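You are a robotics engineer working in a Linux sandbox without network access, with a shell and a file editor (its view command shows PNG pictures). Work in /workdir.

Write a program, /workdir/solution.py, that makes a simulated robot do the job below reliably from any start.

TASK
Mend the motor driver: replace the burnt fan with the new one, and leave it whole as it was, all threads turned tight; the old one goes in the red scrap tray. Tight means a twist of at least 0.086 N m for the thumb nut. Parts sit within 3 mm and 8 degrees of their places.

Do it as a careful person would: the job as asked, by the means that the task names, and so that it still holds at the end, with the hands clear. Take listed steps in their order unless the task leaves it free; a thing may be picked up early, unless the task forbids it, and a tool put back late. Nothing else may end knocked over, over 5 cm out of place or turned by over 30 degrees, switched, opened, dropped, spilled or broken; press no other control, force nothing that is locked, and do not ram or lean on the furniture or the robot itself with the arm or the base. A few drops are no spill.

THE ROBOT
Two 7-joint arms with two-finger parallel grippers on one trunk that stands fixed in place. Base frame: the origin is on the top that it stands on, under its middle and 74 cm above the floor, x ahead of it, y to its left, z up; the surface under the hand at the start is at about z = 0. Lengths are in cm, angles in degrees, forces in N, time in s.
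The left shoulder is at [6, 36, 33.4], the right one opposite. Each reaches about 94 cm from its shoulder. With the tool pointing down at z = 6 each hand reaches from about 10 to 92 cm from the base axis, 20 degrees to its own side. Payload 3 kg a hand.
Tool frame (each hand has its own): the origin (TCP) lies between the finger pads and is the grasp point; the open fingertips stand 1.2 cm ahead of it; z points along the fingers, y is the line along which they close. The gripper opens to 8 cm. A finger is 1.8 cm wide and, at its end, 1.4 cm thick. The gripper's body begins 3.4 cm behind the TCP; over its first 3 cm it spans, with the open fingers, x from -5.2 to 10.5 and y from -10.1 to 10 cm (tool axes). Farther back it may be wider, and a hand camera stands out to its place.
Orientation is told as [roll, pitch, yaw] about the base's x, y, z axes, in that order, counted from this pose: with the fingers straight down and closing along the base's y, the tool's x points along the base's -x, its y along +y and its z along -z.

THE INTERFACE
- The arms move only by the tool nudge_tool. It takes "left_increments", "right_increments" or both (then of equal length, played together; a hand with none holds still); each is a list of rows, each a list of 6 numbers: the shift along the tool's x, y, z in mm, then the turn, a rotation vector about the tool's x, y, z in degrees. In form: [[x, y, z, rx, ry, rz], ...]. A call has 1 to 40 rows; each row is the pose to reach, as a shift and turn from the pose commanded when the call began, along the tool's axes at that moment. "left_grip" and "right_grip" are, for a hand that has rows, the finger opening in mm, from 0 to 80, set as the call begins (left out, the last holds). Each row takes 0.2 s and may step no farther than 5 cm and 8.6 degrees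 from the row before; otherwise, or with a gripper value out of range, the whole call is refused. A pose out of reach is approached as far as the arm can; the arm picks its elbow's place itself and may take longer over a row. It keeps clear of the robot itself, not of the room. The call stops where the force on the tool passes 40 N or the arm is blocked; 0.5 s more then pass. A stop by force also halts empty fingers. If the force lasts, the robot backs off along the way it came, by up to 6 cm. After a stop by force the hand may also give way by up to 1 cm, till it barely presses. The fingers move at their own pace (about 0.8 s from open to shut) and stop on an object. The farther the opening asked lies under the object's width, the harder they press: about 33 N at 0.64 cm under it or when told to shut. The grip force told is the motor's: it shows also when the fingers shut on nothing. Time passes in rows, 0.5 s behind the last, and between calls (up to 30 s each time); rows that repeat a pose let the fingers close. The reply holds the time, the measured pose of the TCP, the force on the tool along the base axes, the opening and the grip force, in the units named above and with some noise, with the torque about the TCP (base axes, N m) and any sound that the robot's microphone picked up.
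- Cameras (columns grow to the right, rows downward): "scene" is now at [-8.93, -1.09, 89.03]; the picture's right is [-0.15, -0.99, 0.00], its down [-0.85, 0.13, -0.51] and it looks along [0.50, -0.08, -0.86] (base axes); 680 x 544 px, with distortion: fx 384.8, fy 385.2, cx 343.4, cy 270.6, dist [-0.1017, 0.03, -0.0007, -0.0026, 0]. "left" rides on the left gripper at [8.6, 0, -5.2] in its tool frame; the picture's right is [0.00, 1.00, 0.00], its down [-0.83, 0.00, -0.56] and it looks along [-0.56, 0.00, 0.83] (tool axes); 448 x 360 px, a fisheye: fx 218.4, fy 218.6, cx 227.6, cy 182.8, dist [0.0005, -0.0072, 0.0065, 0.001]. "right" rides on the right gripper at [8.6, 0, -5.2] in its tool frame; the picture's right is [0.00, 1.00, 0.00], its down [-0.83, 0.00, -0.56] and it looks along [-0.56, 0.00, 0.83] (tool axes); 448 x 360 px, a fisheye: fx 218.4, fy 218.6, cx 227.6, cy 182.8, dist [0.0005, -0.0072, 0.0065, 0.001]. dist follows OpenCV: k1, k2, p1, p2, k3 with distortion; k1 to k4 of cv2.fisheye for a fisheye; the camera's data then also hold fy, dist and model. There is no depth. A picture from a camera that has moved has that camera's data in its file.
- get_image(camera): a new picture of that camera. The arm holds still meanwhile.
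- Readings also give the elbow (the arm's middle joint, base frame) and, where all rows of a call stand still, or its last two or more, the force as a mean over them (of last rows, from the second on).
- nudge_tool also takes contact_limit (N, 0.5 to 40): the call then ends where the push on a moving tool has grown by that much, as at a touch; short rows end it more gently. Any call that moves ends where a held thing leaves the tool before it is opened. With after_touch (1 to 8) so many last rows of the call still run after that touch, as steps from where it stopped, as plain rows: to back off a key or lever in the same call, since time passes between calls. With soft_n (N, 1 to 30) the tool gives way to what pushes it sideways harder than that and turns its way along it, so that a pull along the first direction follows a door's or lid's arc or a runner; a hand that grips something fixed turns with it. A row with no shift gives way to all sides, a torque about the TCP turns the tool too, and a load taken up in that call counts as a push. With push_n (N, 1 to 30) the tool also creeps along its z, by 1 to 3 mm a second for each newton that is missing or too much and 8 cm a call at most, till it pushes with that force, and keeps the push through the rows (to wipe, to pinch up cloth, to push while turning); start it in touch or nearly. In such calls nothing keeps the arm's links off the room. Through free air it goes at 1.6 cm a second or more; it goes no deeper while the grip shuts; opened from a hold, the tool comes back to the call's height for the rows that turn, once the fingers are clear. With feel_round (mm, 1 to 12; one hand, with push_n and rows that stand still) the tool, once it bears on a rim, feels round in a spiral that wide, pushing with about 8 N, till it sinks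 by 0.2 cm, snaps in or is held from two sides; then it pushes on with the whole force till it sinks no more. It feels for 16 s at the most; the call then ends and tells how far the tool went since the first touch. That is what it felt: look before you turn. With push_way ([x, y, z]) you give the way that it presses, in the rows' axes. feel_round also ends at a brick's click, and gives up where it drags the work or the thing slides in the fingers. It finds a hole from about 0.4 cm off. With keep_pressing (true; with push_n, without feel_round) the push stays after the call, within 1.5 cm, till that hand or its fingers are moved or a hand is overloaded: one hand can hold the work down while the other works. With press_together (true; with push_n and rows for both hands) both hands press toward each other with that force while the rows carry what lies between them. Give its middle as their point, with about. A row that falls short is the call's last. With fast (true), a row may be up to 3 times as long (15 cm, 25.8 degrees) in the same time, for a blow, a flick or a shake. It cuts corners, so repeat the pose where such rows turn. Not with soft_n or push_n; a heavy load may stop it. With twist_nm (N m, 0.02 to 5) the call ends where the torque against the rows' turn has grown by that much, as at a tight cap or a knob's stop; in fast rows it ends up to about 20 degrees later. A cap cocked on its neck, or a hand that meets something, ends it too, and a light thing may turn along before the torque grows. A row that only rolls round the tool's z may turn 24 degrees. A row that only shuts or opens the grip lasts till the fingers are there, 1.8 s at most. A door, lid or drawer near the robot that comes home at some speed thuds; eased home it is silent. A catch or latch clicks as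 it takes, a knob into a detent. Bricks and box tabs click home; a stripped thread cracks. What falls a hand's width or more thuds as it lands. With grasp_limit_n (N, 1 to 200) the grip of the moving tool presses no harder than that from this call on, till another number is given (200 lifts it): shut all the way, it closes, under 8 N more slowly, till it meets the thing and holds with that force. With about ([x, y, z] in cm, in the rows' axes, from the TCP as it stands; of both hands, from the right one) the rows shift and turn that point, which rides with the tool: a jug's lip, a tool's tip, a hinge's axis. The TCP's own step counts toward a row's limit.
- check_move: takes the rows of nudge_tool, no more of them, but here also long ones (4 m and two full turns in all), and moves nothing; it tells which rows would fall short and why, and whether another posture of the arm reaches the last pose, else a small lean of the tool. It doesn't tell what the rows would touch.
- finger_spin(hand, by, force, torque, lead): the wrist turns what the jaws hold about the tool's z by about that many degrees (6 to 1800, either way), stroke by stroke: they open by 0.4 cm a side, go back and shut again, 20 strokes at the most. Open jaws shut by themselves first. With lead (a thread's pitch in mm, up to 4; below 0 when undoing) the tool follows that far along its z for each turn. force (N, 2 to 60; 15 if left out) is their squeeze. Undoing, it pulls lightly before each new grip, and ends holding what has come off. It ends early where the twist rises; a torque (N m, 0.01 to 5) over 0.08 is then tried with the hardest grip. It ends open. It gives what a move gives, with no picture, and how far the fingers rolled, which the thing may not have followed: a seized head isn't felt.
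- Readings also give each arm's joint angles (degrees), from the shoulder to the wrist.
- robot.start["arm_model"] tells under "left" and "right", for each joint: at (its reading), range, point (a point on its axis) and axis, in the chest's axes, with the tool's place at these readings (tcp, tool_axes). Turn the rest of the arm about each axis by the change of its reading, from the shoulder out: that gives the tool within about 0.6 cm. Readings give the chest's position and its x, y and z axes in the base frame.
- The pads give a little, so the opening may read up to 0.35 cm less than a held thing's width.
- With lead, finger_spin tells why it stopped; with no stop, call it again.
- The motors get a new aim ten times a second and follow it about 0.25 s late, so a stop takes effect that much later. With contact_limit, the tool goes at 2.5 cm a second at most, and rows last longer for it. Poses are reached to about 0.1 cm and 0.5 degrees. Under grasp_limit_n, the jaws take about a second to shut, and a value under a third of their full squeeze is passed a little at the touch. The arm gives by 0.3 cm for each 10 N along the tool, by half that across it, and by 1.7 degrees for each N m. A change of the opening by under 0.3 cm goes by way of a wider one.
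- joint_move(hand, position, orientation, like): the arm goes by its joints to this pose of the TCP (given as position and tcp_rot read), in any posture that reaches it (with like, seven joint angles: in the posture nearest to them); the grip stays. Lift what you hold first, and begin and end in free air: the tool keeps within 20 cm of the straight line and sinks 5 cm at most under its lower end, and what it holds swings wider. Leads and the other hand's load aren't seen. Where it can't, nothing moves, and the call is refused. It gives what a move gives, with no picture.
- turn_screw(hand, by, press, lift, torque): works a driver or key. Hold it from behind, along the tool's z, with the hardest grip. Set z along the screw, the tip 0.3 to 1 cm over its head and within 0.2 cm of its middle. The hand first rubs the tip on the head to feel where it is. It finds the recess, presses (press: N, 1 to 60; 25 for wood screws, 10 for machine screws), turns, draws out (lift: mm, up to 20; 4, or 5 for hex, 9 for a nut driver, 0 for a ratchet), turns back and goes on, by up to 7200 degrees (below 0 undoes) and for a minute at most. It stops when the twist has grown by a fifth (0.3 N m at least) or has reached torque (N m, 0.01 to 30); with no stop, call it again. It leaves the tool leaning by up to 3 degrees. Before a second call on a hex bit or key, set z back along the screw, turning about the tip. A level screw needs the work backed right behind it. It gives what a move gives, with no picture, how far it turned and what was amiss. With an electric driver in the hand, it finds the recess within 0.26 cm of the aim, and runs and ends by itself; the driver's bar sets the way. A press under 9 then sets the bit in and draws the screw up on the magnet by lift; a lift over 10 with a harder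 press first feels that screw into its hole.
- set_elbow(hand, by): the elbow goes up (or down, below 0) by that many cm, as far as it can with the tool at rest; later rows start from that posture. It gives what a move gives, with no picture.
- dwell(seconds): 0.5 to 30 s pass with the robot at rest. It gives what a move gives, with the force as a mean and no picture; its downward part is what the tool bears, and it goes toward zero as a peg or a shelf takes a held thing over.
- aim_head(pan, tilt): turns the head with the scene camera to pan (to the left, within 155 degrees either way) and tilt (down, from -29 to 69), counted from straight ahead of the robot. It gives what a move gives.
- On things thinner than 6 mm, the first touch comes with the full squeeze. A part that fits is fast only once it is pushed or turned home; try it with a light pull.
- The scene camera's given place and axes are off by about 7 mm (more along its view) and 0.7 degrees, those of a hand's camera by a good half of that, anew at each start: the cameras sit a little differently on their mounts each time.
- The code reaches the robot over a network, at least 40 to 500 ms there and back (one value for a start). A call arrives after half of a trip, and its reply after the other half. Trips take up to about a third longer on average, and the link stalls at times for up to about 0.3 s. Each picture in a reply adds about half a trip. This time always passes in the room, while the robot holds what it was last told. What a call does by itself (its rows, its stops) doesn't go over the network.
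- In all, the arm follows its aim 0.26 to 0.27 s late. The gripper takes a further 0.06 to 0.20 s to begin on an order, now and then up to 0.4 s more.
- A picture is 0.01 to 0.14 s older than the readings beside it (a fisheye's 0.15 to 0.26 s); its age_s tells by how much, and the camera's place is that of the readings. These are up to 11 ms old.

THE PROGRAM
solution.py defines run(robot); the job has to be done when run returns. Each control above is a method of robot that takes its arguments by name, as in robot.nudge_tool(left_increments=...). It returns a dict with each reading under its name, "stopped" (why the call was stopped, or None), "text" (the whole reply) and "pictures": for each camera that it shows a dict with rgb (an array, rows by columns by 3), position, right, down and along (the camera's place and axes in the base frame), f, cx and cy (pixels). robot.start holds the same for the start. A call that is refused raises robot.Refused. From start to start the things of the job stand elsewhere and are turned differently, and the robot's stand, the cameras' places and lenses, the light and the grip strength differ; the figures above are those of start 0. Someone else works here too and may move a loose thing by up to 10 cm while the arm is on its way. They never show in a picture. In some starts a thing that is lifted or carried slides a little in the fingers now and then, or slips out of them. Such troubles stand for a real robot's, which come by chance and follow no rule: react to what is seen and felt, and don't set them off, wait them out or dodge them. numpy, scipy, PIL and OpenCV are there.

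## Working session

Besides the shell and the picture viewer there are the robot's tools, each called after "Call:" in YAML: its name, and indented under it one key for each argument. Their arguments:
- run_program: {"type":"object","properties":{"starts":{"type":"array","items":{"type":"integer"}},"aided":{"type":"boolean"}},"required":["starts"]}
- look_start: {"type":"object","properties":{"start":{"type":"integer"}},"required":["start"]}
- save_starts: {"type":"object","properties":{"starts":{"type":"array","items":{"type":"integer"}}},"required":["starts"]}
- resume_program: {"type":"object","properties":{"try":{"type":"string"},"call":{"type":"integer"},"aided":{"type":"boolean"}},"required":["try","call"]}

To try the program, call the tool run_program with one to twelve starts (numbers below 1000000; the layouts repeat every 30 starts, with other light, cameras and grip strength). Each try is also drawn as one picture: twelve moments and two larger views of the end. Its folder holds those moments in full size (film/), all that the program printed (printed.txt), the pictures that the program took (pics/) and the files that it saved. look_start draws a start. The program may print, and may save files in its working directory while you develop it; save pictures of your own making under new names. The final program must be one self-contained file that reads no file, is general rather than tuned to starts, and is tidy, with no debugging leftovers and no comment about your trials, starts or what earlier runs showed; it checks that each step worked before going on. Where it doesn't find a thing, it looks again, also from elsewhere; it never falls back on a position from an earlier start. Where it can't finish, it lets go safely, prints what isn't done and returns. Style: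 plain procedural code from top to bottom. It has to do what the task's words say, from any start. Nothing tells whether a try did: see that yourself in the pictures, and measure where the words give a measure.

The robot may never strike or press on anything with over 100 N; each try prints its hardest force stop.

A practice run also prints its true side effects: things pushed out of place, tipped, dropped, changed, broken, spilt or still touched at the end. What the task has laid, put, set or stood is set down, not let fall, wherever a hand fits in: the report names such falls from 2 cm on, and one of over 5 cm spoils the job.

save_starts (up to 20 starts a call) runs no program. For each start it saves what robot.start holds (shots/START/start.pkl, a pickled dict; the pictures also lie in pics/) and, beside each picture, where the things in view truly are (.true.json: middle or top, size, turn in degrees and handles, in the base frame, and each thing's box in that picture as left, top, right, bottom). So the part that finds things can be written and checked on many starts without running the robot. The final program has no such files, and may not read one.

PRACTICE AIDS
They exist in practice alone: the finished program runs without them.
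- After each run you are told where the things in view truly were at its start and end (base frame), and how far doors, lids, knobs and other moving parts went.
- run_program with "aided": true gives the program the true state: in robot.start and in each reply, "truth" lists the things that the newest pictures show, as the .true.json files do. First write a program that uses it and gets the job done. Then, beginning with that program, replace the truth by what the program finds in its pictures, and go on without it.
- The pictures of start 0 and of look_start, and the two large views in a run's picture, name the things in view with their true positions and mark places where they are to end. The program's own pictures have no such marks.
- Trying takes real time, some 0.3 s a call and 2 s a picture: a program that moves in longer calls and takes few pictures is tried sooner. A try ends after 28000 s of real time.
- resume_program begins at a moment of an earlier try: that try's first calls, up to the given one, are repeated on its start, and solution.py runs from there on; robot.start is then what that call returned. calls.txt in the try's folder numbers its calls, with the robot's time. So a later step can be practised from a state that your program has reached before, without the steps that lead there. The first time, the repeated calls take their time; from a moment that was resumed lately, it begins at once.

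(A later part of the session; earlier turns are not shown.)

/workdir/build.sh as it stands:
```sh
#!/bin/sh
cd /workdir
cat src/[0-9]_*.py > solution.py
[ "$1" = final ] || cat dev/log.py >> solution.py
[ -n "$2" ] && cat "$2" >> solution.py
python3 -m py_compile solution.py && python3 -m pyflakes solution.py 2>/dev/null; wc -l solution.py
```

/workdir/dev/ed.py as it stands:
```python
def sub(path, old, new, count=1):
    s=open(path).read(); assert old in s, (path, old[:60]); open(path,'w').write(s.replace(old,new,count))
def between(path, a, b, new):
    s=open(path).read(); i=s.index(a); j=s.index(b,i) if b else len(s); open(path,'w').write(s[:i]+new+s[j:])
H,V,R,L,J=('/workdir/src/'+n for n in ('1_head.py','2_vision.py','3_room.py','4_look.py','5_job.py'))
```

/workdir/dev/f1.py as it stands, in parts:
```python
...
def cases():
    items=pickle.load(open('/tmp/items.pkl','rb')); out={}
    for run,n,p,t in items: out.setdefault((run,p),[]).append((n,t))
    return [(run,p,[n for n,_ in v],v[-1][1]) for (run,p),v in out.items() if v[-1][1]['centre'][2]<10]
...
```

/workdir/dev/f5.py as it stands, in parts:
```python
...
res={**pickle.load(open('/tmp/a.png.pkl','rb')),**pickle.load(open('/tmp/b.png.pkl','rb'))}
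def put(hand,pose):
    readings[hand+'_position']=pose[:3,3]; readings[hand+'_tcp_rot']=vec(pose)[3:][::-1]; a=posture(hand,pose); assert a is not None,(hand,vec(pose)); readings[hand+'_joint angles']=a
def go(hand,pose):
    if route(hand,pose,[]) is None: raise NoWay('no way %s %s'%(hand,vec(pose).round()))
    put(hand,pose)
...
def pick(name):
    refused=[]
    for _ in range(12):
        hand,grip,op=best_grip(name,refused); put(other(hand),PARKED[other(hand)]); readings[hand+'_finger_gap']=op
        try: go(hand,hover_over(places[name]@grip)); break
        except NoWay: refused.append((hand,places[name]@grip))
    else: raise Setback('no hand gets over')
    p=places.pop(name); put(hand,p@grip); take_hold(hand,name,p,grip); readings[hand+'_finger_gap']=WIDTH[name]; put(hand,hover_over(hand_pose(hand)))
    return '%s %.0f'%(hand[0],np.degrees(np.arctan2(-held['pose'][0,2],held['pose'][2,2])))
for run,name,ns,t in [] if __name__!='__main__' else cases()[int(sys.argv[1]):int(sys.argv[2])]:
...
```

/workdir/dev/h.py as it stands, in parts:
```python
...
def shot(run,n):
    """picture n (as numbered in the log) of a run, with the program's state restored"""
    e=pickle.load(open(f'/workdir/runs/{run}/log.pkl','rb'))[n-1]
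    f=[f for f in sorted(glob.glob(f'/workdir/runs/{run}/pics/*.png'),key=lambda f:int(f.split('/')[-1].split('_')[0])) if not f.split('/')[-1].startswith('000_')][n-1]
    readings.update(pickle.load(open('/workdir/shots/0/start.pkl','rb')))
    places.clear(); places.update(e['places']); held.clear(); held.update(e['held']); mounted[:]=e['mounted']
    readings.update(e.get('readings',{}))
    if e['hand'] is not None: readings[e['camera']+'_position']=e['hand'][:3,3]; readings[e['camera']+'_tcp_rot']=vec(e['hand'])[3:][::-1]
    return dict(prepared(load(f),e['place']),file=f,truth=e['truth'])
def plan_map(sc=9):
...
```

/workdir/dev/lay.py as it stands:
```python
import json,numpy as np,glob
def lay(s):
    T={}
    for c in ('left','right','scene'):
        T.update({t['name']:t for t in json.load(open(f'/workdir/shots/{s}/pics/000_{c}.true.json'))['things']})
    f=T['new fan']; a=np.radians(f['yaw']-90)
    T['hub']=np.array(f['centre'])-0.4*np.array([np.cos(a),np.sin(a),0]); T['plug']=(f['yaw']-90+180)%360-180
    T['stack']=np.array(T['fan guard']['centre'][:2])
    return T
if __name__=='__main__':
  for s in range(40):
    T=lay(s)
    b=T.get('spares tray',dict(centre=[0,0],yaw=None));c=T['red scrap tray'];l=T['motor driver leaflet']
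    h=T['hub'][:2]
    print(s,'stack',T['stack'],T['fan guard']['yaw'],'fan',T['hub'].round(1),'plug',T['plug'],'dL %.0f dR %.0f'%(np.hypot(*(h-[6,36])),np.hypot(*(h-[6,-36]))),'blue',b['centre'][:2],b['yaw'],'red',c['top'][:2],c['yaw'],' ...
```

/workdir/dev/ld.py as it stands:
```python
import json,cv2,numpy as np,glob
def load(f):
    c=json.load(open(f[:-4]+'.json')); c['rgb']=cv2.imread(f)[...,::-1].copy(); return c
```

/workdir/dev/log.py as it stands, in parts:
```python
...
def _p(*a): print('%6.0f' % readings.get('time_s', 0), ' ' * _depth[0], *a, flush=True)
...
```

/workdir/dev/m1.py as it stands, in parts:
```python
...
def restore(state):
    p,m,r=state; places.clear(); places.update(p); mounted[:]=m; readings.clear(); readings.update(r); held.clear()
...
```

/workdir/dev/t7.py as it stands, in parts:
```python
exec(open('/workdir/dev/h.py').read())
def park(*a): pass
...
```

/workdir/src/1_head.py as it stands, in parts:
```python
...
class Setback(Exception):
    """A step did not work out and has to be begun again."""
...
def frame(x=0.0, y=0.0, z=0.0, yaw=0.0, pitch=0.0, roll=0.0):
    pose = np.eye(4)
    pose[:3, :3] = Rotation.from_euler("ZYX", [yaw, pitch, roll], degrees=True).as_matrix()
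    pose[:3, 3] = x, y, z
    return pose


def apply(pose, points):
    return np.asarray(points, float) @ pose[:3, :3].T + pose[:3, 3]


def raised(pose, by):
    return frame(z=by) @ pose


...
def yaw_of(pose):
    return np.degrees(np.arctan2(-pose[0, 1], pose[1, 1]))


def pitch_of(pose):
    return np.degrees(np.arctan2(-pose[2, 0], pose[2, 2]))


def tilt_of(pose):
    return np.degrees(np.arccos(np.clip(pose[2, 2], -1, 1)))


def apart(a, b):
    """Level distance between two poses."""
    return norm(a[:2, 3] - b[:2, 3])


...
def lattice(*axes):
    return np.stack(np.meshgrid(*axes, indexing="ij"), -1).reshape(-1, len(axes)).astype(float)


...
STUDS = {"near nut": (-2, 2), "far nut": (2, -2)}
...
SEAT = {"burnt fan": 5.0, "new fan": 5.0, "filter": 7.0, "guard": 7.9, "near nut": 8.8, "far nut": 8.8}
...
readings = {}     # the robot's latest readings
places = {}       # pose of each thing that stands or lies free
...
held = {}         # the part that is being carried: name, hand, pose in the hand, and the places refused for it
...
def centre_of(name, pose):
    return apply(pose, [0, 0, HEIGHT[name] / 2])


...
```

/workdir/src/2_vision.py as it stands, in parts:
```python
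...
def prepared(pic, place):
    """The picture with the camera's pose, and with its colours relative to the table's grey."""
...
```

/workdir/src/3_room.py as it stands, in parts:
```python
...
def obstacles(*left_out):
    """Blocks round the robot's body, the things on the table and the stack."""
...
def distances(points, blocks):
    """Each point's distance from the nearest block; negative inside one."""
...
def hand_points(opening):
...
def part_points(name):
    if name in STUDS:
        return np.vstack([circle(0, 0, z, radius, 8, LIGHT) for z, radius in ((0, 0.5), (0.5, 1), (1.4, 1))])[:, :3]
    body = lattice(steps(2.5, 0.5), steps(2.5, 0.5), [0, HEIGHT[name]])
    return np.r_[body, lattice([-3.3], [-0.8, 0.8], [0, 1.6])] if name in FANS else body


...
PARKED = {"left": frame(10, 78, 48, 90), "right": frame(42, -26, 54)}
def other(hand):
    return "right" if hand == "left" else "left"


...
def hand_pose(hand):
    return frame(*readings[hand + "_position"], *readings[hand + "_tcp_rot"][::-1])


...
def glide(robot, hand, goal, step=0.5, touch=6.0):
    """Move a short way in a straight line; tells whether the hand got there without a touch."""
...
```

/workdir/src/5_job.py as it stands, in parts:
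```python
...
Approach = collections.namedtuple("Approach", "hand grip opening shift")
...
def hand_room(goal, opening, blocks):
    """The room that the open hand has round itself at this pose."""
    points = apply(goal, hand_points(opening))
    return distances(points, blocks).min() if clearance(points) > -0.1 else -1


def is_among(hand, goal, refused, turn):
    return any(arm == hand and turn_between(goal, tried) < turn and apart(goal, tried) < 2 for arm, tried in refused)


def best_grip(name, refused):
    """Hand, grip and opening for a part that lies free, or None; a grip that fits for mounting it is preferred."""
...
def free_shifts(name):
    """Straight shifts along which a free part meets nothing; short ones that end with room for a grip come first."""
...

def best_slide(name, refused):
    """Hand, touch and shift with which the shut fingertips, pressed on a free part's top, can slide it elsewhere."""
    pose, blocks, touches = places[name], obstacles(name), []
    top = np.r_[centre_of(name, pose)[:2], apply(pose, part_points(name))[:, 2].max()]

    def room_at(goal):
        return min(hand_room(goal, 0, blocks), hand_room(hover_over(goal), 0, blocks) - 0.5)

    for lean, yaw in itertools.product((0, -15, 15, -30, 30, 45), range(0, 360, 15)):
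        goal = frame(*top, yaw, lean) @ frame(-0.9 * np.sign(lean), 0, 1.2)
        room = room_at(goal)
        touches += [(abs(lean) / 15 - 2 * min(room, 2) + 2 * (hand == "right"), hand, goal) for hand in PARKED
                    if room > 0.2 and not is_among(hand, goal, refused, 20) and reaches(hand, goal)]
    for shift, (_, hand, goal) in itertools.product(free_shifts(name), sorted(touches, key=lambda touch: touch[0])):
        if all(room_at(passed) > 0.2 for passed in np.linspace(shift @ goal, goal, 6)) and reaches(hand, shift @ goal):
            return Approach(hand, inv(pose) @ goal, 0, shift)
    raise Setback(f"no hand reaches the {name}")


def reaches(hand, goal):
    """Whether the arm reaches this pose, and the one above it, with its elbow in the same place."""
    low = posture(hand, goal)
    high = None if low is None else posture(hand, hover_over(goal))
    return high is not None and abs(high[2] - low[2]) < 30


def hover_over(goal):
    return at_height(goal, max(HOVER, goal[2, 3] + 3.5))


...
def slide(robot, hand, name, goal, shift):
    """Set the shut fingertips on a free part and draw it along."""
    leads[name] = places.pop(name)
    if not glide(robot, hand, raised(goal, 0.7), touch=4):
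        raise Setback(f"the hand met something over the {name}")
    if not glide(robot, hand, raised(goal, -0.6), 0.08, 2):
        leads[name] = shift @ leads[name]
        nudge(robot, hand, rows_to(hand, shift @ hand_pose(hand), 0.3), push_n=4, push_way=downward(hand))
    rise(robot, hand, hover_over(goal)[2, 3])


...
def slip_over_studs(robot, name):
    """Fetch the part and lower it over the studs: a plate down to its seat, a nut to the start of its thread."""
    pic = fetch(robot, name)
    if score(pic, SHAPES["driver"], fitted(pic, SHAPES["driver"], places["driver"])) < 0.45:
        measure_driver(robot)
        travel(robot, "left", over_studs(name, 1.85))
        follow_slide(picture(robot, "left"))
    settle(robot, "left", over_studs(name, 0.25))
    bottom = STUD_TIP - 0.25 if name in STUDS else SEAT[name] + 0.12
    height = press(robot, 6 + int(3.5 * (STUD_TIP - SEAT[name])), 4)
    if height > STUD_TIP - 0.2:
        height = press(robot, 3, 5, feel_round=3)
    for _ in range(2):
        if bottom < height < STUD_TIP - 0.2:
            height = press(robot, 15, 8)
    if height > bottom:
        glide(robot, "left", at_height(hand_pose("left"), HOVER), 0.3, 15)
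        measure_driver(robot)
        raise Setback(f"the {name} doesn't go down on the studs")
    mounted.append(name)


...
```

```bash
cd /workdir && python3 - <<'EOF'
exec(open('/workdir/dev/ed.py').read())
sub(J,'SEAT[name] + 0.12','SEAT[name] + 0.2')
sub('/workdir/dev/h.py','''    f=[f for f in sorted(''','''    f=([f for f in sorted(''')
sub('/workdir/dev/h.py',""".startswith('000_')][n-1]""",""".startswith('000_')] or [None]*n)[n-1]""")
sub('/workdir/dev/h.py','''    return dict(prepared(load(f)''','''    return f and dict(prepared(load(f)''')
sub('/workdir/dev/f5.py','''        hand,grip,op=best_grip(name,refused); put(other(hand),PARKED[other(hand)]); readings[hand+'_finger_gap']=op
        try: go(hand,hover_over(places[name]@grip)); break
''','''        hand,grip,op,shift=best_grip(name,refused) or best_slide(name,refused); put(other(hand),PARKED[other(hand)]); readings[hand+'_finger_gap']=op
        try:
            go(hand,hover_over(places[name]@grip))
            if shift is None: break
            note+='SLIDE(%s t%.0f %.0f,%.0f) '%(hand[0],tilt_of(places[name]@grip),*shift[:2,3]); places[name]=shift@places[name]; put(hand,hover_over(places[name]@grip))
''')
sub('/workdir/dev/f5.py','''    refused=[]
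''','''    refused=[]; note=''
''')
sub('/workdir/dev/f5.py',"""    return '%s %.0f'%(hand[0],""","""    return note+'%s %.0f'%(hand[0],""")
sub('/workdir/dev/f5.py',"""raise Setback('no hand gets over')""","""raise Setback('no hand gets over '+note)""")
EOF
cd dev; cat > m2.py <<'EOF'
from m1 import *
S=pickle.load(open('mc/states0.pkl','rb'))
for i,q,ok in pickle.load(open('mc/moved0.pkl','rb')):
    if ok: continue
    s,name,state=S[i]; restore(state); places[name]=q; t0=time.process_time()
    try: r=pick(name)
    except Setback as e: r='FAIL %s'%e
    print(s,name,q[:2,3].round(),r,'cpu %.0f'%(time.process_time()-t0),flush=True)
EOF
(OMP_NUM_THREADS=1 timeout 560 python3 f5.py 0 200 > /tmp/f5_s.txt 2>&1 &); OMP_NUM_THREADS=1 timeout 500 python3 m2.py 2>&1 | cut -c1-150; sleep 100; grep -c . /tmp/f5_s.txt; grep "FAIL\|SLIDE\|Error" /tmp/f5_s.txt | cut -c1-170
```

```text
1 filter [22. -3.] SLIDE(l t0 -1,-3) l -0 cpu 3
2 far nut [ 40. -11.] FAIL no hand reaches the far nut cpu 2
2 far nut [39. -7.] SLIDE(l t30 0,4) l -0 cpu 2
3 filter [38. -6.] SLIDE(l t0 2,-3) l -0 cpu 2
3 guard [8. 5.] SLIDE(r t30 7,7) r -0 cpu 3
4 guard [26. -8.] SLIDE(l t0 -3,-2) l -0 cpu 2
5 guard [41.  7.] SLIDE(l t15 -0,-7) l -0 cpu 1
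8 far nut [21. -8.] FAIL no hand reaches the far nut cpu 3
10 new fan [46. 21.] FAIL no hand reaches the new fan cpu 2
10 far nut [34. -5.] FAIL no hand reaches the far nut cpu 2
11 new fan [ 0. 22.] SLIDE(r t15 7,-7) r -0 cpu 3
18 guard [ 25. -17.] SLIDE(l t0 -3,1) l -0 cpu 3
19 guard [36. -6.] SLIDE(l t15 -4,1) l -0 cpu 2
19 guard [38. -2.] SLIDE(l t0 -0,-5) l -0 cpu 1
20 filter [ 32. -23.] SLIDE(l t0 -0,-3) l -0 cpu 2
21 near nut [38. -3.] FAIL no hand reaches the near nut cpu 3
21 near nut [37. -0.] SLIDE(l t0 -1,2) l -0 cpu 4
23 far nut [49. -6.] FAIL no hand reaches the far nut cpu 5
25 new fan [36. 10.] SLIDE(l t0 0,3) l -0 cpu 2
25 new fan [36. 10.] SLIDE(l t0 2,0) l -0 cpu 3
25 far nut [41. -4.] FAIL no hand reaches the far nut cpu 3
26 filter [39. -8.] SLIDE(l t0 -0,-4) l -0 cpu 1
29 far nut [41.  5.] FAIL no hand reaches the far nut cpu 2
29 far nut [41.  7.] FAIL no hand reaches the far nut cpu 2
58
12 near nut [27.7, 8.2, 0.7] 0 : FAIL no hand reaches the near nut cpu 2
12 guard [12.2, 5.5, 0.5] 180 : SLIDE(r t15 -2,9) r -0 > put(38,-24) t0 > l -0 cpu 8
17 burnt fan [39.4, 1.9, 1.0] 180 : SLIDE(r t15 0,12) l -0 > put(31,-22) t0 cpu 2
19 near nut [41.5, 6.1, 0.9] 44 : FAIL no hand reaches the near nut cpu 2
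20 near nut [36.5, -6.3, 1.0] 90 : FAIL no hand reaches the near nut cpu 4
20 far nut [33.0, -4.4, 0.7] 180 : FAIL no hand reaches the far nut cpu 1
20 filter [33.9, -0.1, 0.8] 172 : FAIL no hand reaches the filter cpu 0
21 near nut [40.5, 0.4, 1.1] 151 : FAIL no hand reaches the near nut cpu 3
22 far nut [46.4, -15.6, 1.0] 90 : SLIDE(l t45 -0,-6) SLIDE(l t0 -1,-2) l 70 > put(14,-6) t18 > l -0 cpu 15
23 guard [40.0, 1.8, 0.5] 180 : FAIL no hand reaches the guard cpu 1
26 near nut [42.9, 1.3, 0.8] 36 : FAIL no hand reaches the near nut cpu 2
```

```bash
cd /workdir/dev; cat > m3.py <<'EOF'
from m1 import *
def why(tag,name):
    pose,blocks=places[name],obstacles(name); top=np.r_[centre_of(name,pose)[:2],apply(pose,part_points(name))[:,2].max()]; o=[]
    for lean,yaw in itertools.product((0,-15,15,-30,30,45),range(0,360,15)):
        g=frame(*top,yaw,lean)@frame(-0.9*np.sign(lean),0,1.2); d=distances(apply(g,hand_points(0)),blocks)
        o.append((hand_room(g,0,blocks),hand_room(hover_over(g),0,blocks),lean,yaw,g,hand_points(0)[d.argmin()]))
    ok=[x for x in o if min(x[0],x[1]-0.5)>0.2]; b=max(o,key=lambda x:x[0])
    print(tag,name,'rel',apply(inv(places['driver']),top).round(1),'leaf %.1f'%apply(inv(places['leaflet']),top)[0],'touch',len(ok),'reach',sum(any(reaches(h,x[4]) for h in PARKED) for x in ok),'shifts',len(free_shifts(name)),'best %.2f hov %.1f lean %d yaw %d'%b[:4],b[5].round(1))
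def test(tag,name):
    try: best_grip(name,[]) or best_slide(name,[])
    except Setback: why(tag,name)
S=pickle.load(open('mc/states0.pkl','rb'))
for i,q,ok in pickle.load(open('mc/moved0.pkl','rb')):
    if not ok: s,name,state=S[i]; restore(state); places[name]=q; test(s,name)
for run,name,ns,t in cases():
    if (run[9:],name) in [('12','near nut'),('19','near nut'),('20','near nut'),('20','far nut'),('20','filter'),('21','near nut'),('23','guard'),('26','near nut')]:
        shot(run,ns[0]); held.clear()
        for k in list(places):
            if k in SEAT and k!='new fan': del places[k]
        places[name]=res[run,name]; test('d'+run[9:],name)
EOF
OMP_NUM_THREADS=1 python3 m3.py
```

```text
2 far nut rel [ 8.1 -2.   1.4] leaf -5.8 touch 0 reach 0 shifts 138 best 0.18 hov 4.5 lean 15 yaw 30 [-3.2  6.3  3.4]
8 far nut rel [ -6.  -14.4   1.8] leaf -17.9 touch 0 reach 0 shifts 15 best 0.09 hov 7.3 lean -15 yaw 300 [-0.9 -1.7  0. ]
10 new fan rel [17.9 25.5  2. ] leaf 6.9 touch 0 reach 0 shifts 140 best -0.00 hov 0.4 lean -30 yaw 270 [ 5.2 -2.2  4.6]
10 far nut rel [ 7.2 -0.5  1.4] leaf -5.4 touch 0 reach 0 shifts 109 best -0.38 hov 4.2 lean 30 yaw 345 [ 5.   1.6 28. ]
21 near nut rel [11.   0.4  1.4] leaf -3.8 touch 0 reach 0 shifts 147 best 0.06 hov 5.0 lean 15 yaw 0 [-10.5  -2.2   5.2]
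23 far nut rel [16.7 -7.7  1.4] leaf 4.1 touch 0 reach 0 shifts 110 best -0.62 hov -0.7 lean 0 yaw 0 [-0.9  2.3  2.6]
25 far nut rel [ 9.4 -0.9  1.4] leaf -4.3 touch 0 reach 0 shifts 138 best 0.16 hov 5.5 lean 15 yaw 15 [-8.5  2.2  3.9]
29 far nut rel [ 8.5 -1.7  1.4] leaf -5.2 touch 0 reach 0 shifts 139 best 0.01 hov 5.1 lean 15 yaw 0 [-6.5  0.   3.4]
29 far nut rel [8.7 0.5 1.4] leaf -5.3 touch 0 reach 0 shifts 138 best 0.16 hov 5.4 lean 15 yaw 0 [-8.5  0.   3.9]
d12 near nut rel [5.6 1.8 1.5] leaf -11.2 touch 0 reach 0 shifts 148 best -1.00 hov 3.3 lean 0 yaw 0 [-6.5 -2.2  3.4]
d19 near nut rel [ 9.4 -0.2  1.9] leaf -0.9 touch 0 reach 0 shifts 91 best -0.28 hov 1.4 lean 15 yaw 180 [-6.5  2.2  3.4]
d20 near nut rel [ 9.5 -2.5  2.1] leaf -0.4 touch 0 reach 0 shifts 260 best -0.59 hov 0.9 lean 15 yaw 180 [-0.9 -1.4 -1.2]
d20 far nut rel [ 6.  -0.6  1.4] leaf -3.8 touch 0 reach 0 shifts 60 best -1.00 hov 3.6 lean 0 yaw 0 [-6.5  0.   3.4]
d20 filter rel [6.8 3.5 1.9] leaf -2.4 touch 0 reach 0 shifts 14 best -0.68 hov 3.8 lean 15 yaw 0 [5.2 2.2 4.6]
d21 near nut rel [13.4  4.   1.8] leaf -1.0 touch 0 reach 0 shifts 132 best 0.17 hov 4.6 lean 30 yaw 180 [-0.9 -1.4 -1.2]
d23 guard rel [7.9 0.4 1. ] leaf -5.1 touch 0 reach 0 shifts 47 best -0.56 hov 1.3 lean -15 yaw 180 [-8.5  2.2 10. ]
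d26 near nut rel [10.8 -0.1  1.9] leaf -0.6 touch 0 reach 0 shifts 115 best -0.50 hov 1.1 lean 15 yaw 180 [-0.9 -1.4 -1.2]
```

```bash
cd /workdir && python3 - <<'EOF'
exec(open('/workdir/dev/ed.py').read())
between(J,'def best_slide(name, refused):','def reaches(hand, goal):','''def best_slide(name, refused):
    """Hand, touch and shift with which the shut fingertips, pressed on a free part's top, can slide it elsewhere."""
    pose, blocks, touches = places[name], obstacles(name), []
    top = np.r_[centre_of(name, pose)[:2], apply(pose, part_points(name))[:, 2].max()]
    offsets = lattice([0, -1, 1], [0, -1, 1]) * ((0.4, 0.9) if name in STUDS else 1.5 * (abs(tilt_of(pose) - 90) > 60))

    def has_room(goal):
        return hand_room(goal, 0, blocks) > 0.1 and hand_room(hover_over(goal), 0, blocks) > 0.6

    for lean, yaw in itertools.product(np.arange(-30, 46, 7.5), range(0, 360, 15)):
        edge = frame(pitch=lean) @ frame(-0.9 * np.sign(lean), 0, 1.2)
        goals = [frame(*top, yaw) @ frame(*offset) @ edge for offset in offsets]
        rooms = np.minimum([hand_room(goal, 0, blocks) for goal in goals], 1.5) - 0.15 * norm(offsets, axis=1)
        goal, cost = goals[rooms.argmax()], abs(lean) / 12 - 3 * rooms.max()
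        touches += [(cost + 2 * (hand == "right"), hand, goal) for hand in PARKED
                    if has_room(goal) and not is_among(hand, goal, refused, 20) and reaches(hand, goal)]
    for shift, (_, hand, goal) in itertools.product(free_shifts(name), sorted(touches, key=lambda touch: touch[0])):
        if all(has_room(passed) for passed in np.linspace(shift @ goal, goal, 6)) and reaches(hand, shift @ goal):
            return Approach(hand, inv(pose) @ goal, 0, shift)
    raise Setback(f"no hand reaches the {name}")


''')
sub(J,'raised(goal, -0.6), 0.08, 2)','raised(goal, -0.8), 0.08, 2)')
EOF
cd dev; (OMP_NUM_THREADS=1 timeout 560 python3 f5.py 0 200 > /tmp/f5_s.txt 2>&1 &); OMP_NUM_THREADS=1 timeout 500 python3 m2.py 2>&1 | grep "nut\|FAIL" | cut -c1-150; sleep 75; grep -c . /tmp/f5_s.txt; grep "FAIL\|SLIDE\|Error" /tmp/f5_s.txt | cut -c1-170
```

```text
2 far nut [ 40. -11.] SLIDE(l t23 1,-4) l -0 cpu 7
2 far nut [39. -7.] SLIDE(l t30 0,4) l -0 cpu 4
8 far nut [21. -8.] SLIDE(l t8 3,-2) l -0 cpu 15
10 far nut [34. -5.] SLIDE(l t30 -0,-5) l -0 cpu 5
21 near nut [38. -3.] SLIDE(l t15 -2,6) l -0 cpu 8
21 near nut [37. -0.] SLIDE(l t15 -4,7) l -0 cpu 8
23 far nut [49. -6.] FAIL no hand reaches the far nut cpu 11
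25 far nut [41. -4.] SLIDE(l t15 -0,-5) l -0 cpu 8
29 far nut [41.  5.] SLIDE(l t23 -2,-7) l -0 cpu 7
29 far nut [41.  7.] SLIDE(l t23 0,5) l -0 cpu 7
58
12 near nut [27.7, 8.2, 0.7] 0 : SLIDE(l t30 3,4) l -0 cpu 6
12 guard [12.2, 5.5, 0.5] 180 : SLIDE(r t8 -2,9) r -0 > put(38,-24) t0 > l -0 cpu 14
17 burnt fan [39.4, 1.9, 1.0] 180 : SLIDE(l t8 0,2) l -0 > put(31,-22) t0 cpu 6
19 near nut [41.5, 6.1, 0.9] 44 : FAIL no hand reaches the near nut cpu 5
20 near nut [36.5, -6.3, 1.0] 90 : FAIL no hand reaches the near nut cpu 7
20 far nut [33.0, -4.4, 0.7] 180 : FAIL no hand reaches the far nut cpu 3
20 filter [33.9, -0.1, 0.8] 172 : SLIDE(l t8 -0,-11) l 0 cpu 4
21 near nut [40.5, 0.4, 1.1] 151 : SLIDE(l t30 -4,4) l -145 > put(16,-17) t112 > l 75 > put(10,-14) t22 > l -0 cpu 16
22 far nut [46.4, -15.6, 1.0] 90 : SLIDE(l t30 -4,-1) l 50 > put(22,-4) t0 > l -0 cpu 15
23 guard [40.0, 1.8, 0.5] 180 : SLIDE(l t23 0,6) l -0 cpu 4
26 near nut [42.9, 1.3, 0.8] 36 : FAIL no hand reaches the near nut cpu 6
```

```bash
cd /workdir && cat > dev/x_slide.py <<'EOF'

# ================= forced slides, and a fall of the burnt fan into the tray
class _Over(BaseException): pass
_slid = set(); _rng = [None]; _lean = {}; _fell = []
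_bg = best_grip
def best_grip(name, refused):
    if name not in _slid and name != 'burnt fan': return None
    return _bg(name, refused)
_bs = best_slide; _reaches = reaches; _fs = free_shifts
def best_slide(name, refused):
    global reaches, free_shifts
    if name not in _slid and name != 'burnt fan':
        least = _lean.setdefault(name, _rng[0].choice([0, 14, 22, 29]))
        reaches = lambda hand, goal: tilt_of(goal) >= least and _reaches(hand, goal)
        free_shifts = lambda name: [s for s in _fs(name) if apart(s, frame()) > 4.5]
        try: return _bs(name, refused)
        except Setback: pass
        finally: reaches, free_shifts = _reaches, _fs
    return _bs(name, refused)
_sl = slide
def slide(robot, hand, name, goal, shift):
    _slid.add(name); _p('SLIDING', name, 'lean %.0f' % pitch_of(goal), 'shift in hand', (shift[:3, 3] @ frame(yaw=yaw_of(goal))[:3, :3]).round(1)[:2], 'from', centre_of(name, places[name]).round(1), 'to', centre_of(name, shift @ places[name]).round(1))
    _sl(robot, hand, name, goal, shift)
_hr = hover_for_rest
def hover_for_rest(robot):
    pose = _hr(robot)
    if held['name'] == 'burnt fan' and not _fell:
        _fell.append(1); hand = held['hand']
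        glide(robot, hand, frame(*_rng[0].uniform(-2.3, 2.3, 2)) @ hand_pose(hand))
        _p('LET FALL'); robot.nudge_tool(**{hand + '_increments': [[0] * 6] * 2, hand + '_grip': 60.0})
        readings[hand + '_finger_gap'] = 0; check_hold(robot)
    return pose
_ch = check_hold
def check_hold(robot):
    if readings['time_s'] > 2500: raise _Over
    _ch(robot)
_run0 = _run
def _run(robot):
    _rng[0] = np.random.default_rng(int(abs(sum(robot.start['left_position'])) * 100))
    try: _run0(robot)
    except _Over: print('OVER')
EOF
./build.sh dev dev/x_slide.py
```

```text
1852 solution.py
```

Call:
run_program:
  starts: [300,301,302,303,304,305,306,307,311,329]
  aided: true

```text
start 300: the program ran to its end; ended at 1686 s after 663 calls; force stops 0; side effects: driver fan burnt was dropped, not set down; picture: runs/035_start300/film.png
truly, at the start (base frame, cm): new fan middle [21.9, 11.7, 1.0], turned 51.0 degrees; dust filter middle [27.1, -3.7, 7.4], turned -90.0 degrees; fan guard middle [27.1, -3.7, 8.3], turned -90.0 degrees; thumb nut middle [25.1, -1.7, 9.5], turned -90.0 degrees; thumb nut middle [29.1, -5.7, 9.5], turned -90.0 degrees; burnt fan middle [26.7, -3.7, 6.0], turned -90.0 degrees; red scrap tray top [26.2, -28.9, 0.4], turned -84.0 degrees; motor driver leaflet middle [47.8, -6.3, 13.3], turned -92.0 degrees; scrap tray middle [26.2, -28.9, 1.5], turned -84.0 degrees; motor driver middle [26.0, -1.2, 4.8], turned -90.0 degrees; new fan rotor middle [21.6, 12.0, 1.0], turned to -0.0 degrees (shut 0.0, open 360.0)
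truly, at the end (base frame, cm): new fan middle [26.6, -3.6, 6.0], turned -91.0 degrees; dust filter middle [27.0, -3.6, 7.4], turned 179.0 degrees; fan guard middle [27.0, -3.6, 8.3], turned -91.0 degrees; thumb nut middle [25.0, -1.6, 9.5], turned 60.0 degrees; thumb nut middle [29.0, -5.6, 9.5], turned 110.0 degrees; burnt fan middle [25.9, -28.8, 1.4], turned -114.0 degrees; red scrap tray top [26.2, -28.9, 0.4], turned -84.0 degrees
truly, parts that move: new fan rotor turns from 0 (shut) to 360 (open) degrees: -0 at the start, -4.5 to 9 on the way, 8.9 at the end; burnt fan rotor turns from 0 (shut) to 360 (open) degrees: 0 at the start, 0 to 0 on the way, 0 at the end

start 301: the program ran to its end; ended at 2062 s after 752 calls; force stops 0; side effects: none; picture: runs/035_start301/film.png
truly, at the start (base frame, cm): new fan middle [25.2, 25.3, 1.4], turned -159.0 degrees; dust filter middle [32.1, 1.3, 7.4], turned -90.0 degrees; fan guard middle [32.1, 1.3, 8.3], turned -90.0 degrees; thumb nut middle [30.1, 3.3, 9.5], turned -90.0 degrees; thumb nut middle [34.1, -0.7, 9.5], turned -90.0 degrees; burnt fan middle [31.7, 1.3, 6.0], turned -90.0 degrees; red scrap tray top [28.1, -23.5, 0.4], turned -71.0 degrees; motor driver leaflet middle [60.9, 10.5, 13.3], turned -86.0 degrees; scrap tray middle [28.1, -23.5, 1.5], turned -71.0 degrees; motor driver middle [31.0, 3.8, 4.8], turned -90.0 degrees
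truly, at the end (base frame, cm): new fan middle [31.7, 1.3, 6.0], turned -90.0 degrees; dust filter middle [32.1, 1.3, 7.4], turned -90.0 degrees; fan guard middle [32.1, 1.3, 8.3], turned -90.0 degrees; thumb nut middle [30.1, 3.4, 9.5], turned 61.0 degrees; thumb nut middle [34.1, -0.6, 9.5], turned 45.0 degrees; burnt fan middle [27.5, -23.5, 1.4], turned -101.0 degrees; red scrap tray top [28.1, -23.5, 0.4], turned -71.0 degrees
truly, parts that move: new fan rotor turns from 0 (shut) to 360 (open) degrees: -0 at the start, -6.9 to 1.9 on the way, -6.9 at the end; burnt fan rotor turns from 0 (shut) to 360 (open) degrees: -0 at the start, -0 to -0 on the way, -0 at the end

start 302: the program ran to its end; ended at 1615 s after 607 calls; force stops 0; side effects: none; picture: runs/035_start302/film.png
truly, at the start (base frame, cm): new fan middle [33.5, 7.7, 1.0], turned -178.0 degrees; dust filter middle [32.1, -8.7, 7.4], turned -90.0 degrees; fan guard middle [32.1, -8.7, 8.3], turned -90.0 degrees; thumb nut middle [30.1, -6.7, 9.5], turned -90.0 degrees; thumb nut middle [34.1, -10.7, 9.5], turned -90.0 degrees; burnt fan middle [31.7, -8.7, 6.0], turned -90.0 degrees; red scrap tray top [32.5, -30.7, 0.4], turned -97.0 degrees; motor driver leaflet middle [56.5, -17.9, 13.3], turned -83.0 degrees; scrap tray middle [32.5, -30.7, 1.5], turned -97.0 degrees; new fan rotor middle [33.5, 7.3, 1.0], turned to -0.0 degrees (shut 0.0, open 360.0); spares tray middle [32.1, 20.3, 0.7], turned -114.0 degrees
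truly, at the end (base frame, cm): new fan middle [31.7, -8.6, 6.0], turned -91.0 degrees; dust filter middle [32.1, -8.6, 7.4], turned -91.0 degrees; fan guard middle [32.0, -8.6, 8.3], turned -91.0 degrees; thumb nut middle [30.1, -6.5, 9.5], turned 61.0 degrees; thumb nut middle [34.0, -10.6, 9.5], turned 165.0 degrees; burnt fan middle [31.7, -31.0, 1.4], turned -96.0 degrees; red scrap tray top [32.1, -30.9, 0.4], turned -96.0 degrees
truly, parts that move: new fan rotor turns from 0 (shut) to 360 (open) degrees: -0 at the start, -8.2 to -0 on the way, -8.2 at the end; burnt fan rotor turns from 0 (shut) to 360 (open) degrees: 0 at the start, 0 to 0 on the way, 0 at the end

start 303: the program ran to its end; ended at 1731 s after 720 calls; force stops 1, the hardest at 40 N; side effects: none; picture: runs/035_start303/film.png
truly, at the start (base frame, cm): new fan middle [39.1, 7.0, 1.0], turned -23.0 degrees; dust filter middle [27.1, 6.3, 7.4], turned -90.0 degrees; fan guard middle [27.1, 6.3, 8.3], turned -90.0 degrees; thumb nut middle [25.1, 8.3, 9.5], turned -90.0 degrees; thumb nut middle [29.1, 4.3, 9.5], turned -90.0 degrees; burnt fan middle [26.7, 6.3, 6.0], turned -90.0 degrees; red scrap tray top [25.3, -13.2, 0.4], turned -122.0 degrees; motor driver leaflet middle [55.9, 4.2, 13.3], turned -91.0 degrees; new fan rotor middle [39.2, 7.4, 1.0], turned to 0.0 degrees (shut 0.0, open 360.0); spares tray middle [23.9, 27.6, 0.7], turned -65.0 degrees; motor driver middle [26.0, 8.8, 4.8], turned -90.0 degrees
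truly, at the end (base frame, cm): new fan middle [26.7, 6.4, 6.0], turned -90.0 degrees; dust filter middle [27.2, 6.3, 7.4], turned -90.0 degrees; fan guard middle [27.2, 6.3, 8.3], turned -90.0 degrees; thumb nut middle [25.1, 8.4, 9.5], turned 66.0 degrees; thumb nut middle [29.1, 4.4, 9.5], turned 56.0 degrees; burnt fan middle [24.9, -13.1, 1.4], turned -92.0 degrees; red scrap tray top [25.3, -13.2, 0.4], turned -122.0 degrees
truly, parts that move: new fan rotor turns from 0 (shut) to 360 (open) degrees: 0 at the start, -2.5 to 1.6 on the way, 1.6 at the end; burnt fan rotor turns from 0 (shut) to 360 (open) degrees: 0 at the start, 0 to 0 on the way, 0 at the end

start 304: the program ran to its end; ended at 1599 s after 603 calls; force stops 1, the hardest at 40 N; side effects: driver fan burnt was dropped, not set down; picture: runs/035_start304/film.png
truly, at the start (base frame, cm): new fan middle [31.9, 18.2, 1.0], turned -26.0 degrees; dust filter middle [22.1, 1.3, 7.4], turned -90.0 degrees; fan guard middle [22.1, 1.3, 8.3], turned -90.0 degrees; thumb nut middle [20.1, 3.3, 9.5], turned -90.0 degrees; thumb nut middle [24.1, -0.7, 9.5], turned -90.0 degrees; burnt fan middle [21.7, 1.3, 6.0], turned -90.0 degrees; red scrap tray top [24.4, -20.3, 0.4], turned -74.0 degrees; motor driver leaflet middle [48.5, 1.0, 13.3], turned -87.0 degrees; new fan rotor middle [32.1, 18.6, 1.0], turned to -0.0 degrees (shut 0.0, open 360.0); spares tray middle [18.9, 22.9, 0.7], turned -90.0 degrees; motor driver middle [21.0, 3.8, 4.8], turned -90.0 degrees; scrap tray middle [24.4, -20.3, 1.5], turned -74.0 degrees
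truly, at the end (base frame, cm): new fan middle [21.8, 1.3, 6.0], turned -90.0 degrees; dust filter middle [22.2, 1.3, 7.4], turned -90.0 degrees; fan guard middle [22.2, 1.3, 8.3], turned -90.0 degrees; thumb nut middle [20.1, 3.4, 9.5], turned 68.0 degrees; thumb nut middle [24.1, -0.6, 9.5], turned 122.0 degrees; burnt fan middle [24.1, -20.2, 1.4], turned -74.0 degrees; red scrap tray top [24.4, -20.3, 0.4], turned -74.0 degrees
truly, parts that move: new fan rotor turns from 0 (shut) to 360 (open) degrees: -0 at the start, -0 to 2.7 on the way, 2 at the end; burnt fan rotor turns from 0 (shut) to 360 (open) degrees: -0 at the start, -0 to -0 on the way, -0 at the end

start 305: the program ran to its end; ended at 1876 s after 732 calls; force stops 0; side effects: driver fan burnt was dropped, not set down; picture: runs/035_start305/film.png
truly, at the start (base frame, cm): new fan middle [37.1, 23.8, 1.0], turned -81.0 degrees; dust filter middle [32.1, 6.3, 7.4], turned -90.0 degrees; fan guard middle [32.1, 6.3, 8.3], turned -90.0 degrees; thumb nut middle [30.1, 8.3, 9.5], turned -90.0 degrees; thumb nut middle [34.1, 4.3, 9.5], turned -90.0 degrees; burnt fan middle [31.7, 6.3, 6.0], turned -90.0 degrees; red scrap tray top [27.4, -19.7, 0.4], turned -67.0 degrees; motor driver leaflet middle [58.6, 8.8, 13.3], turned -100.0 degrees; new fan rotor middle [37.5, 23.9, 1.0], turned to -0.0 degrees (shut 0.0, open 360.0); scrap tray middle [27.4, -19.7, 1.5], turned -67.0 degrees; motor driver middle [31.0, 8.8, 4.8], turned -90.0 degrees; spares tray middle [25.7, 36.6, 0.7], turned -98.0 degrees
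truly, at the end (base frame, cm): new fan middle [31.8, 6.4, 6.0], turned -89.0 degrees; dust filter middle [32.3, 6.3, 7.4], turned -89.0 degrees; fan guard middle [32.3, 6.3, 8.3], turned -89.0 degrees; thumb nut middle [30.2, 8.4, 9.5], turned 61.0 degrees; thumb nut middle [34.2, 4.4, 9.5], turned 84.0 degrees; burnt fan middle [26.9, -19.9, 1.4], turned -67.0 degrees; red scrap tray top [27.4, -19.7, 0.4], turned -67.0 degrees
truly, parts that move: new fan rotor turns from 0 (shut) to 360 (open) degrees: -0 at the start, -1.2 to 0.6 on the way, -1.2 at the end; burnt fan rotor turns from 0 (shut) to 360 (open) degrees: 0 at the start, -0.1 to 0 on the way, -0.1 at the end

start 306: the program ran to its end; ended at 2026 s after 800 calls; force stops 1, the hardest at 40 N; side effects: none; picture: runs/035_start306/film.png
truly, at the start (base frame, cm): new fan middle [14.3, 18.5, 1.0], turned 6.0 degrees; dust filter middle [27.1, -3.7, 7.4], turned -90.0 degrees; fan guard middle [27.1, -3.7, 8.3], turned -90.0 degrees; thumb nut middle [25.1, -1.7, 9.5], turned -90.0 degrees; thumb nut middle [29.1, -5.7, 9.5], turned -90.0 degrees; burnt fan middle [26.7, -3.7, 6.0], turned -90.0 degrees; red scrap tray top [23.7, -21.4, 0.4], turned -70.0 degrees; motor driver leaflet middle [52.0, -0.4, 13.3], turned -84.0 degrees; motor driver middle [26.0, -1.2, 4.8], turned -90.0 degrees; spares tray middle [29.4, 25.0, 0.7], turned -59.0 degrees; scrap tray middle [23.7, -21.4, 1.5], turned -70.0 degrees
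truly, at the end (base frame, cm): new fan middle [26.9, -3.7, 6.0], turned -89.0 degrees; dust filter middle [27.3, -3.7, 7.4], turned -89.0 degrees; fan guard middle [27.2, -3.7, 8.3], turned -89.0 degrees; thumb nut middle [25.2, -1.6, 9.5], turned -14.0 degrees; thumb nut middle [29.2, -5.6, 9.5], turned 55.0 degrees; burnt fan middle [23.2, -21.4, 1.4], turned -99.0 degrees; red scrap tray top [23.7, -21.4, 0.4], turned -70.0 degrees
truly, parts that move: new fan rotor turns from 0 (shut) to 360 (open) degrees: -0 at the start, -0.2 to 5.2 on the way, 5.1 at the end; burnt fan rotor turns from 0 (shut) to 360 (open) degrees: 0 at the start, 0 to 0 on the way, 0 at the end

start 307: the program ran to its end; ended at 1854 s after 697 calls; force stops 0; side effects: driver fan burnt was dropped, not set down; picture: runs/035_start307/film.png
truly, at the start (base frame, cm): new fan middle [20.4, 22.1, 1.0], turned 90.0 degrees; dust filter middle [27.1, 6.3, 7.4], turned -90.0 degrees; fan guard middle [27.1, 6.3, 8.3], turned -90.0 degrees; thumb nut middle [25.1, 8.3, 9.5], turned -90.0 degrees; thumb nut middle [29.1, 4.3, 9.5], turned -90.0 degrees; burnt fan middle [26.7, 6.3, 6.0], turned -90.0 degrees; red scrap tray top [28.6, -22.1, 0.4], turned -67.0 degrees; motor driver leaflet middle [49.5, 15.6, 13.3], turned -92.0 degrees; scrap tray middle [28.6, -22.1, 1.5], turned -67.0 degrees; spares tray middle [20.8, 34.1, 0.7], turned -90.0 degrees; motor driver middle [26.0, 8.8, 4.8], turned -90.0 degrees; new fan rotor middle [20.0, 22.1, 1.0], turned to -0.0 degrees (shut 0.0, open 360.0)
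truly, at the end (base frame, cm): new fan middle [26.7, 6.3, 6.0], turned -90.0 degrees; dust filter middle [27.2, 6.4, 7.4], turned -90.0 degrees; fan guard middle [27.2, 6.3, 8.3], turned -90.0 degrees; thumb nut middle [25.1, 8.4, 9.5], turned 67.0 degrees; thumb nut middle [29.1, 4.4, 9.5], turned -46.0 degrees; burnt fan middle [28.1, -22.1, 1.4], turned -97.0 degrees; red scrap tray top [28.6, -22.1, 0.4], turned -67.0 degrees
truly, parts that move: new fan rotor turns from 0 (shut) to 360 (open) degrees: -0 at the start, -13.2 to 1.2 on the way, -13.2 at the end; burnt fan rotor turns from 0 (shut) to 360 (open) degrees: 0 at the start, 0 to 0.2 on the way, 0.2 at the end

start 311: the program ran to its end; ended at 1753 s after 711 calls; force stops 1, the hardest at 40 N; side effects: none; picture: runs/035_start311/film.png
truly, at the start (base frame, cm): new fan middle [9.3, 20.4, 1.0], turned 49.0 degrees; dust filter middle [27.1, -3.7, 7.4], turned -90.0 degrees; fan guard middle [27.1, -3.7, 8.3], turned -90.0 degrees; thumb nut middle [25.1, -1.7, 9.5], turned -90.0 degrees; thumb nut middle [29.1, -5.7, 9.5], turned -90.0 degrees; burnt fan middle [26.7, -3.7, 6.0], turned -90.0 degrees; red scrap tray top [23.5, -22.0, 0.4], turned -62.0 degrees; motor driver leaflet middle [49.9, 5.5, 13.3], turned -73.0 degrees; spares tray middle [26.0, 22.8, 0.7], turned -90.0 degrees; scrap tray middle [23.5, -22.0, 1.5], turned -62.0 degrees; motor driver middle [26.0, -1.2, 4.8], turned -90.0 degrees
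truly, at the end (base frame, cm): new fan middle [26.7, -3.6, 6.0], turned -90.0 degrees; dust filter middle [27.1, -3.6, 7.4], turned -90.0 degrees; fan guard middle [27.1, -3.6, 8.3], turned -90.0 degrees; thumb nut middle [25.1, -1.6, 9.5], turned 68.0 degrees; thumb nut middle [29.0, -5.6, 9.5], turned 59.0 degrees; burnt fan middle [23.0, -21.9, 1.4], turned -91.0 degrees; red scrap tray top [23.5, -22.0, 0.4], turned -62.0 degrees
truly, parts that move: new fan rotor turns from 0 (shut) to 360 (open) degrees: -0 at the start, -0 to 8.1 on the way, 8 at the end; burnt fan rotor turns from 0 (shut) to 360 (open) degrees: 0 at the start, 0 to 0 on the way, 0 at the end

start 329: the program ran to its end; ended at 1704 s after 706 calls; force stops 1, the hardest at 40 N; side effects: driver fan burnt was dropped, not set down; picture: runs/035_start329/film.png
truly, at the start (base frame, cm): new fan middle [16.4, 21.4, 1.0], turned 68.0 degrees; dust filter middle [32.1, 6.3, 7.4], turned -90.0 degrees; fan guard middle [32.1, 6.3, 8.3], turned -90.0 degrees; thumb nut middle [30.1, 8.3, 9.5], turned -90.0 degrees; thumb nut middle [34.1, 4.3, 9.5], turned -90.0 degrees; burnt fan middle [31.7, 6.3, 6.0], turned -90.0 degrees; red scrap tray top [30.9, -19.3, 0.4], turned -86.0 degrees; motor driver leaflet middle [54.1, -5.8, 13.3], turned -97.0 degrees; motor driver middle [31.0, 8.8, 4.8], turned -90.0 degrees; spares tray middle [26.6, 33.5, 0.7], turned -90.0 degrees; new fan rotor middle [16.0, 21.6, 1.0], turned to -0.0 degrees (shut 0.0, open 360.0)
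truly, at the end (base frame, cm): new fan middle [31.8, 6.5, 6.0], turned -90.0 degrees; dust filter middle [32.2, 6.4, 7.4], turned 0.0 degrees; fan guard middle [32.2, 6.4, 8.3], turned -90.0 degrees; thumb nut middle [30.2, 8.4, 9.5], turned -91.0 degrees; thumb nut middle [34.2, 4.4, 9.5], turned 98.0 degrees; burnt fan middle [30.4, -19.5, 1.4], turned -87.0 degrees; red scrap tray top [30.9, -19.3, 0.4], turned -86.0 degrees
truly, parts that move: new fan rotor turns from 0 (shut) to 360 (open) degrees: -0 at the start, -0 to 9.1 on the way, 8.9 at the end; burnt fan rotor turns from 0 (shut) to 360 (open) degrees: 0 at the start, 0 to 0 on the way, 0 at the end
```

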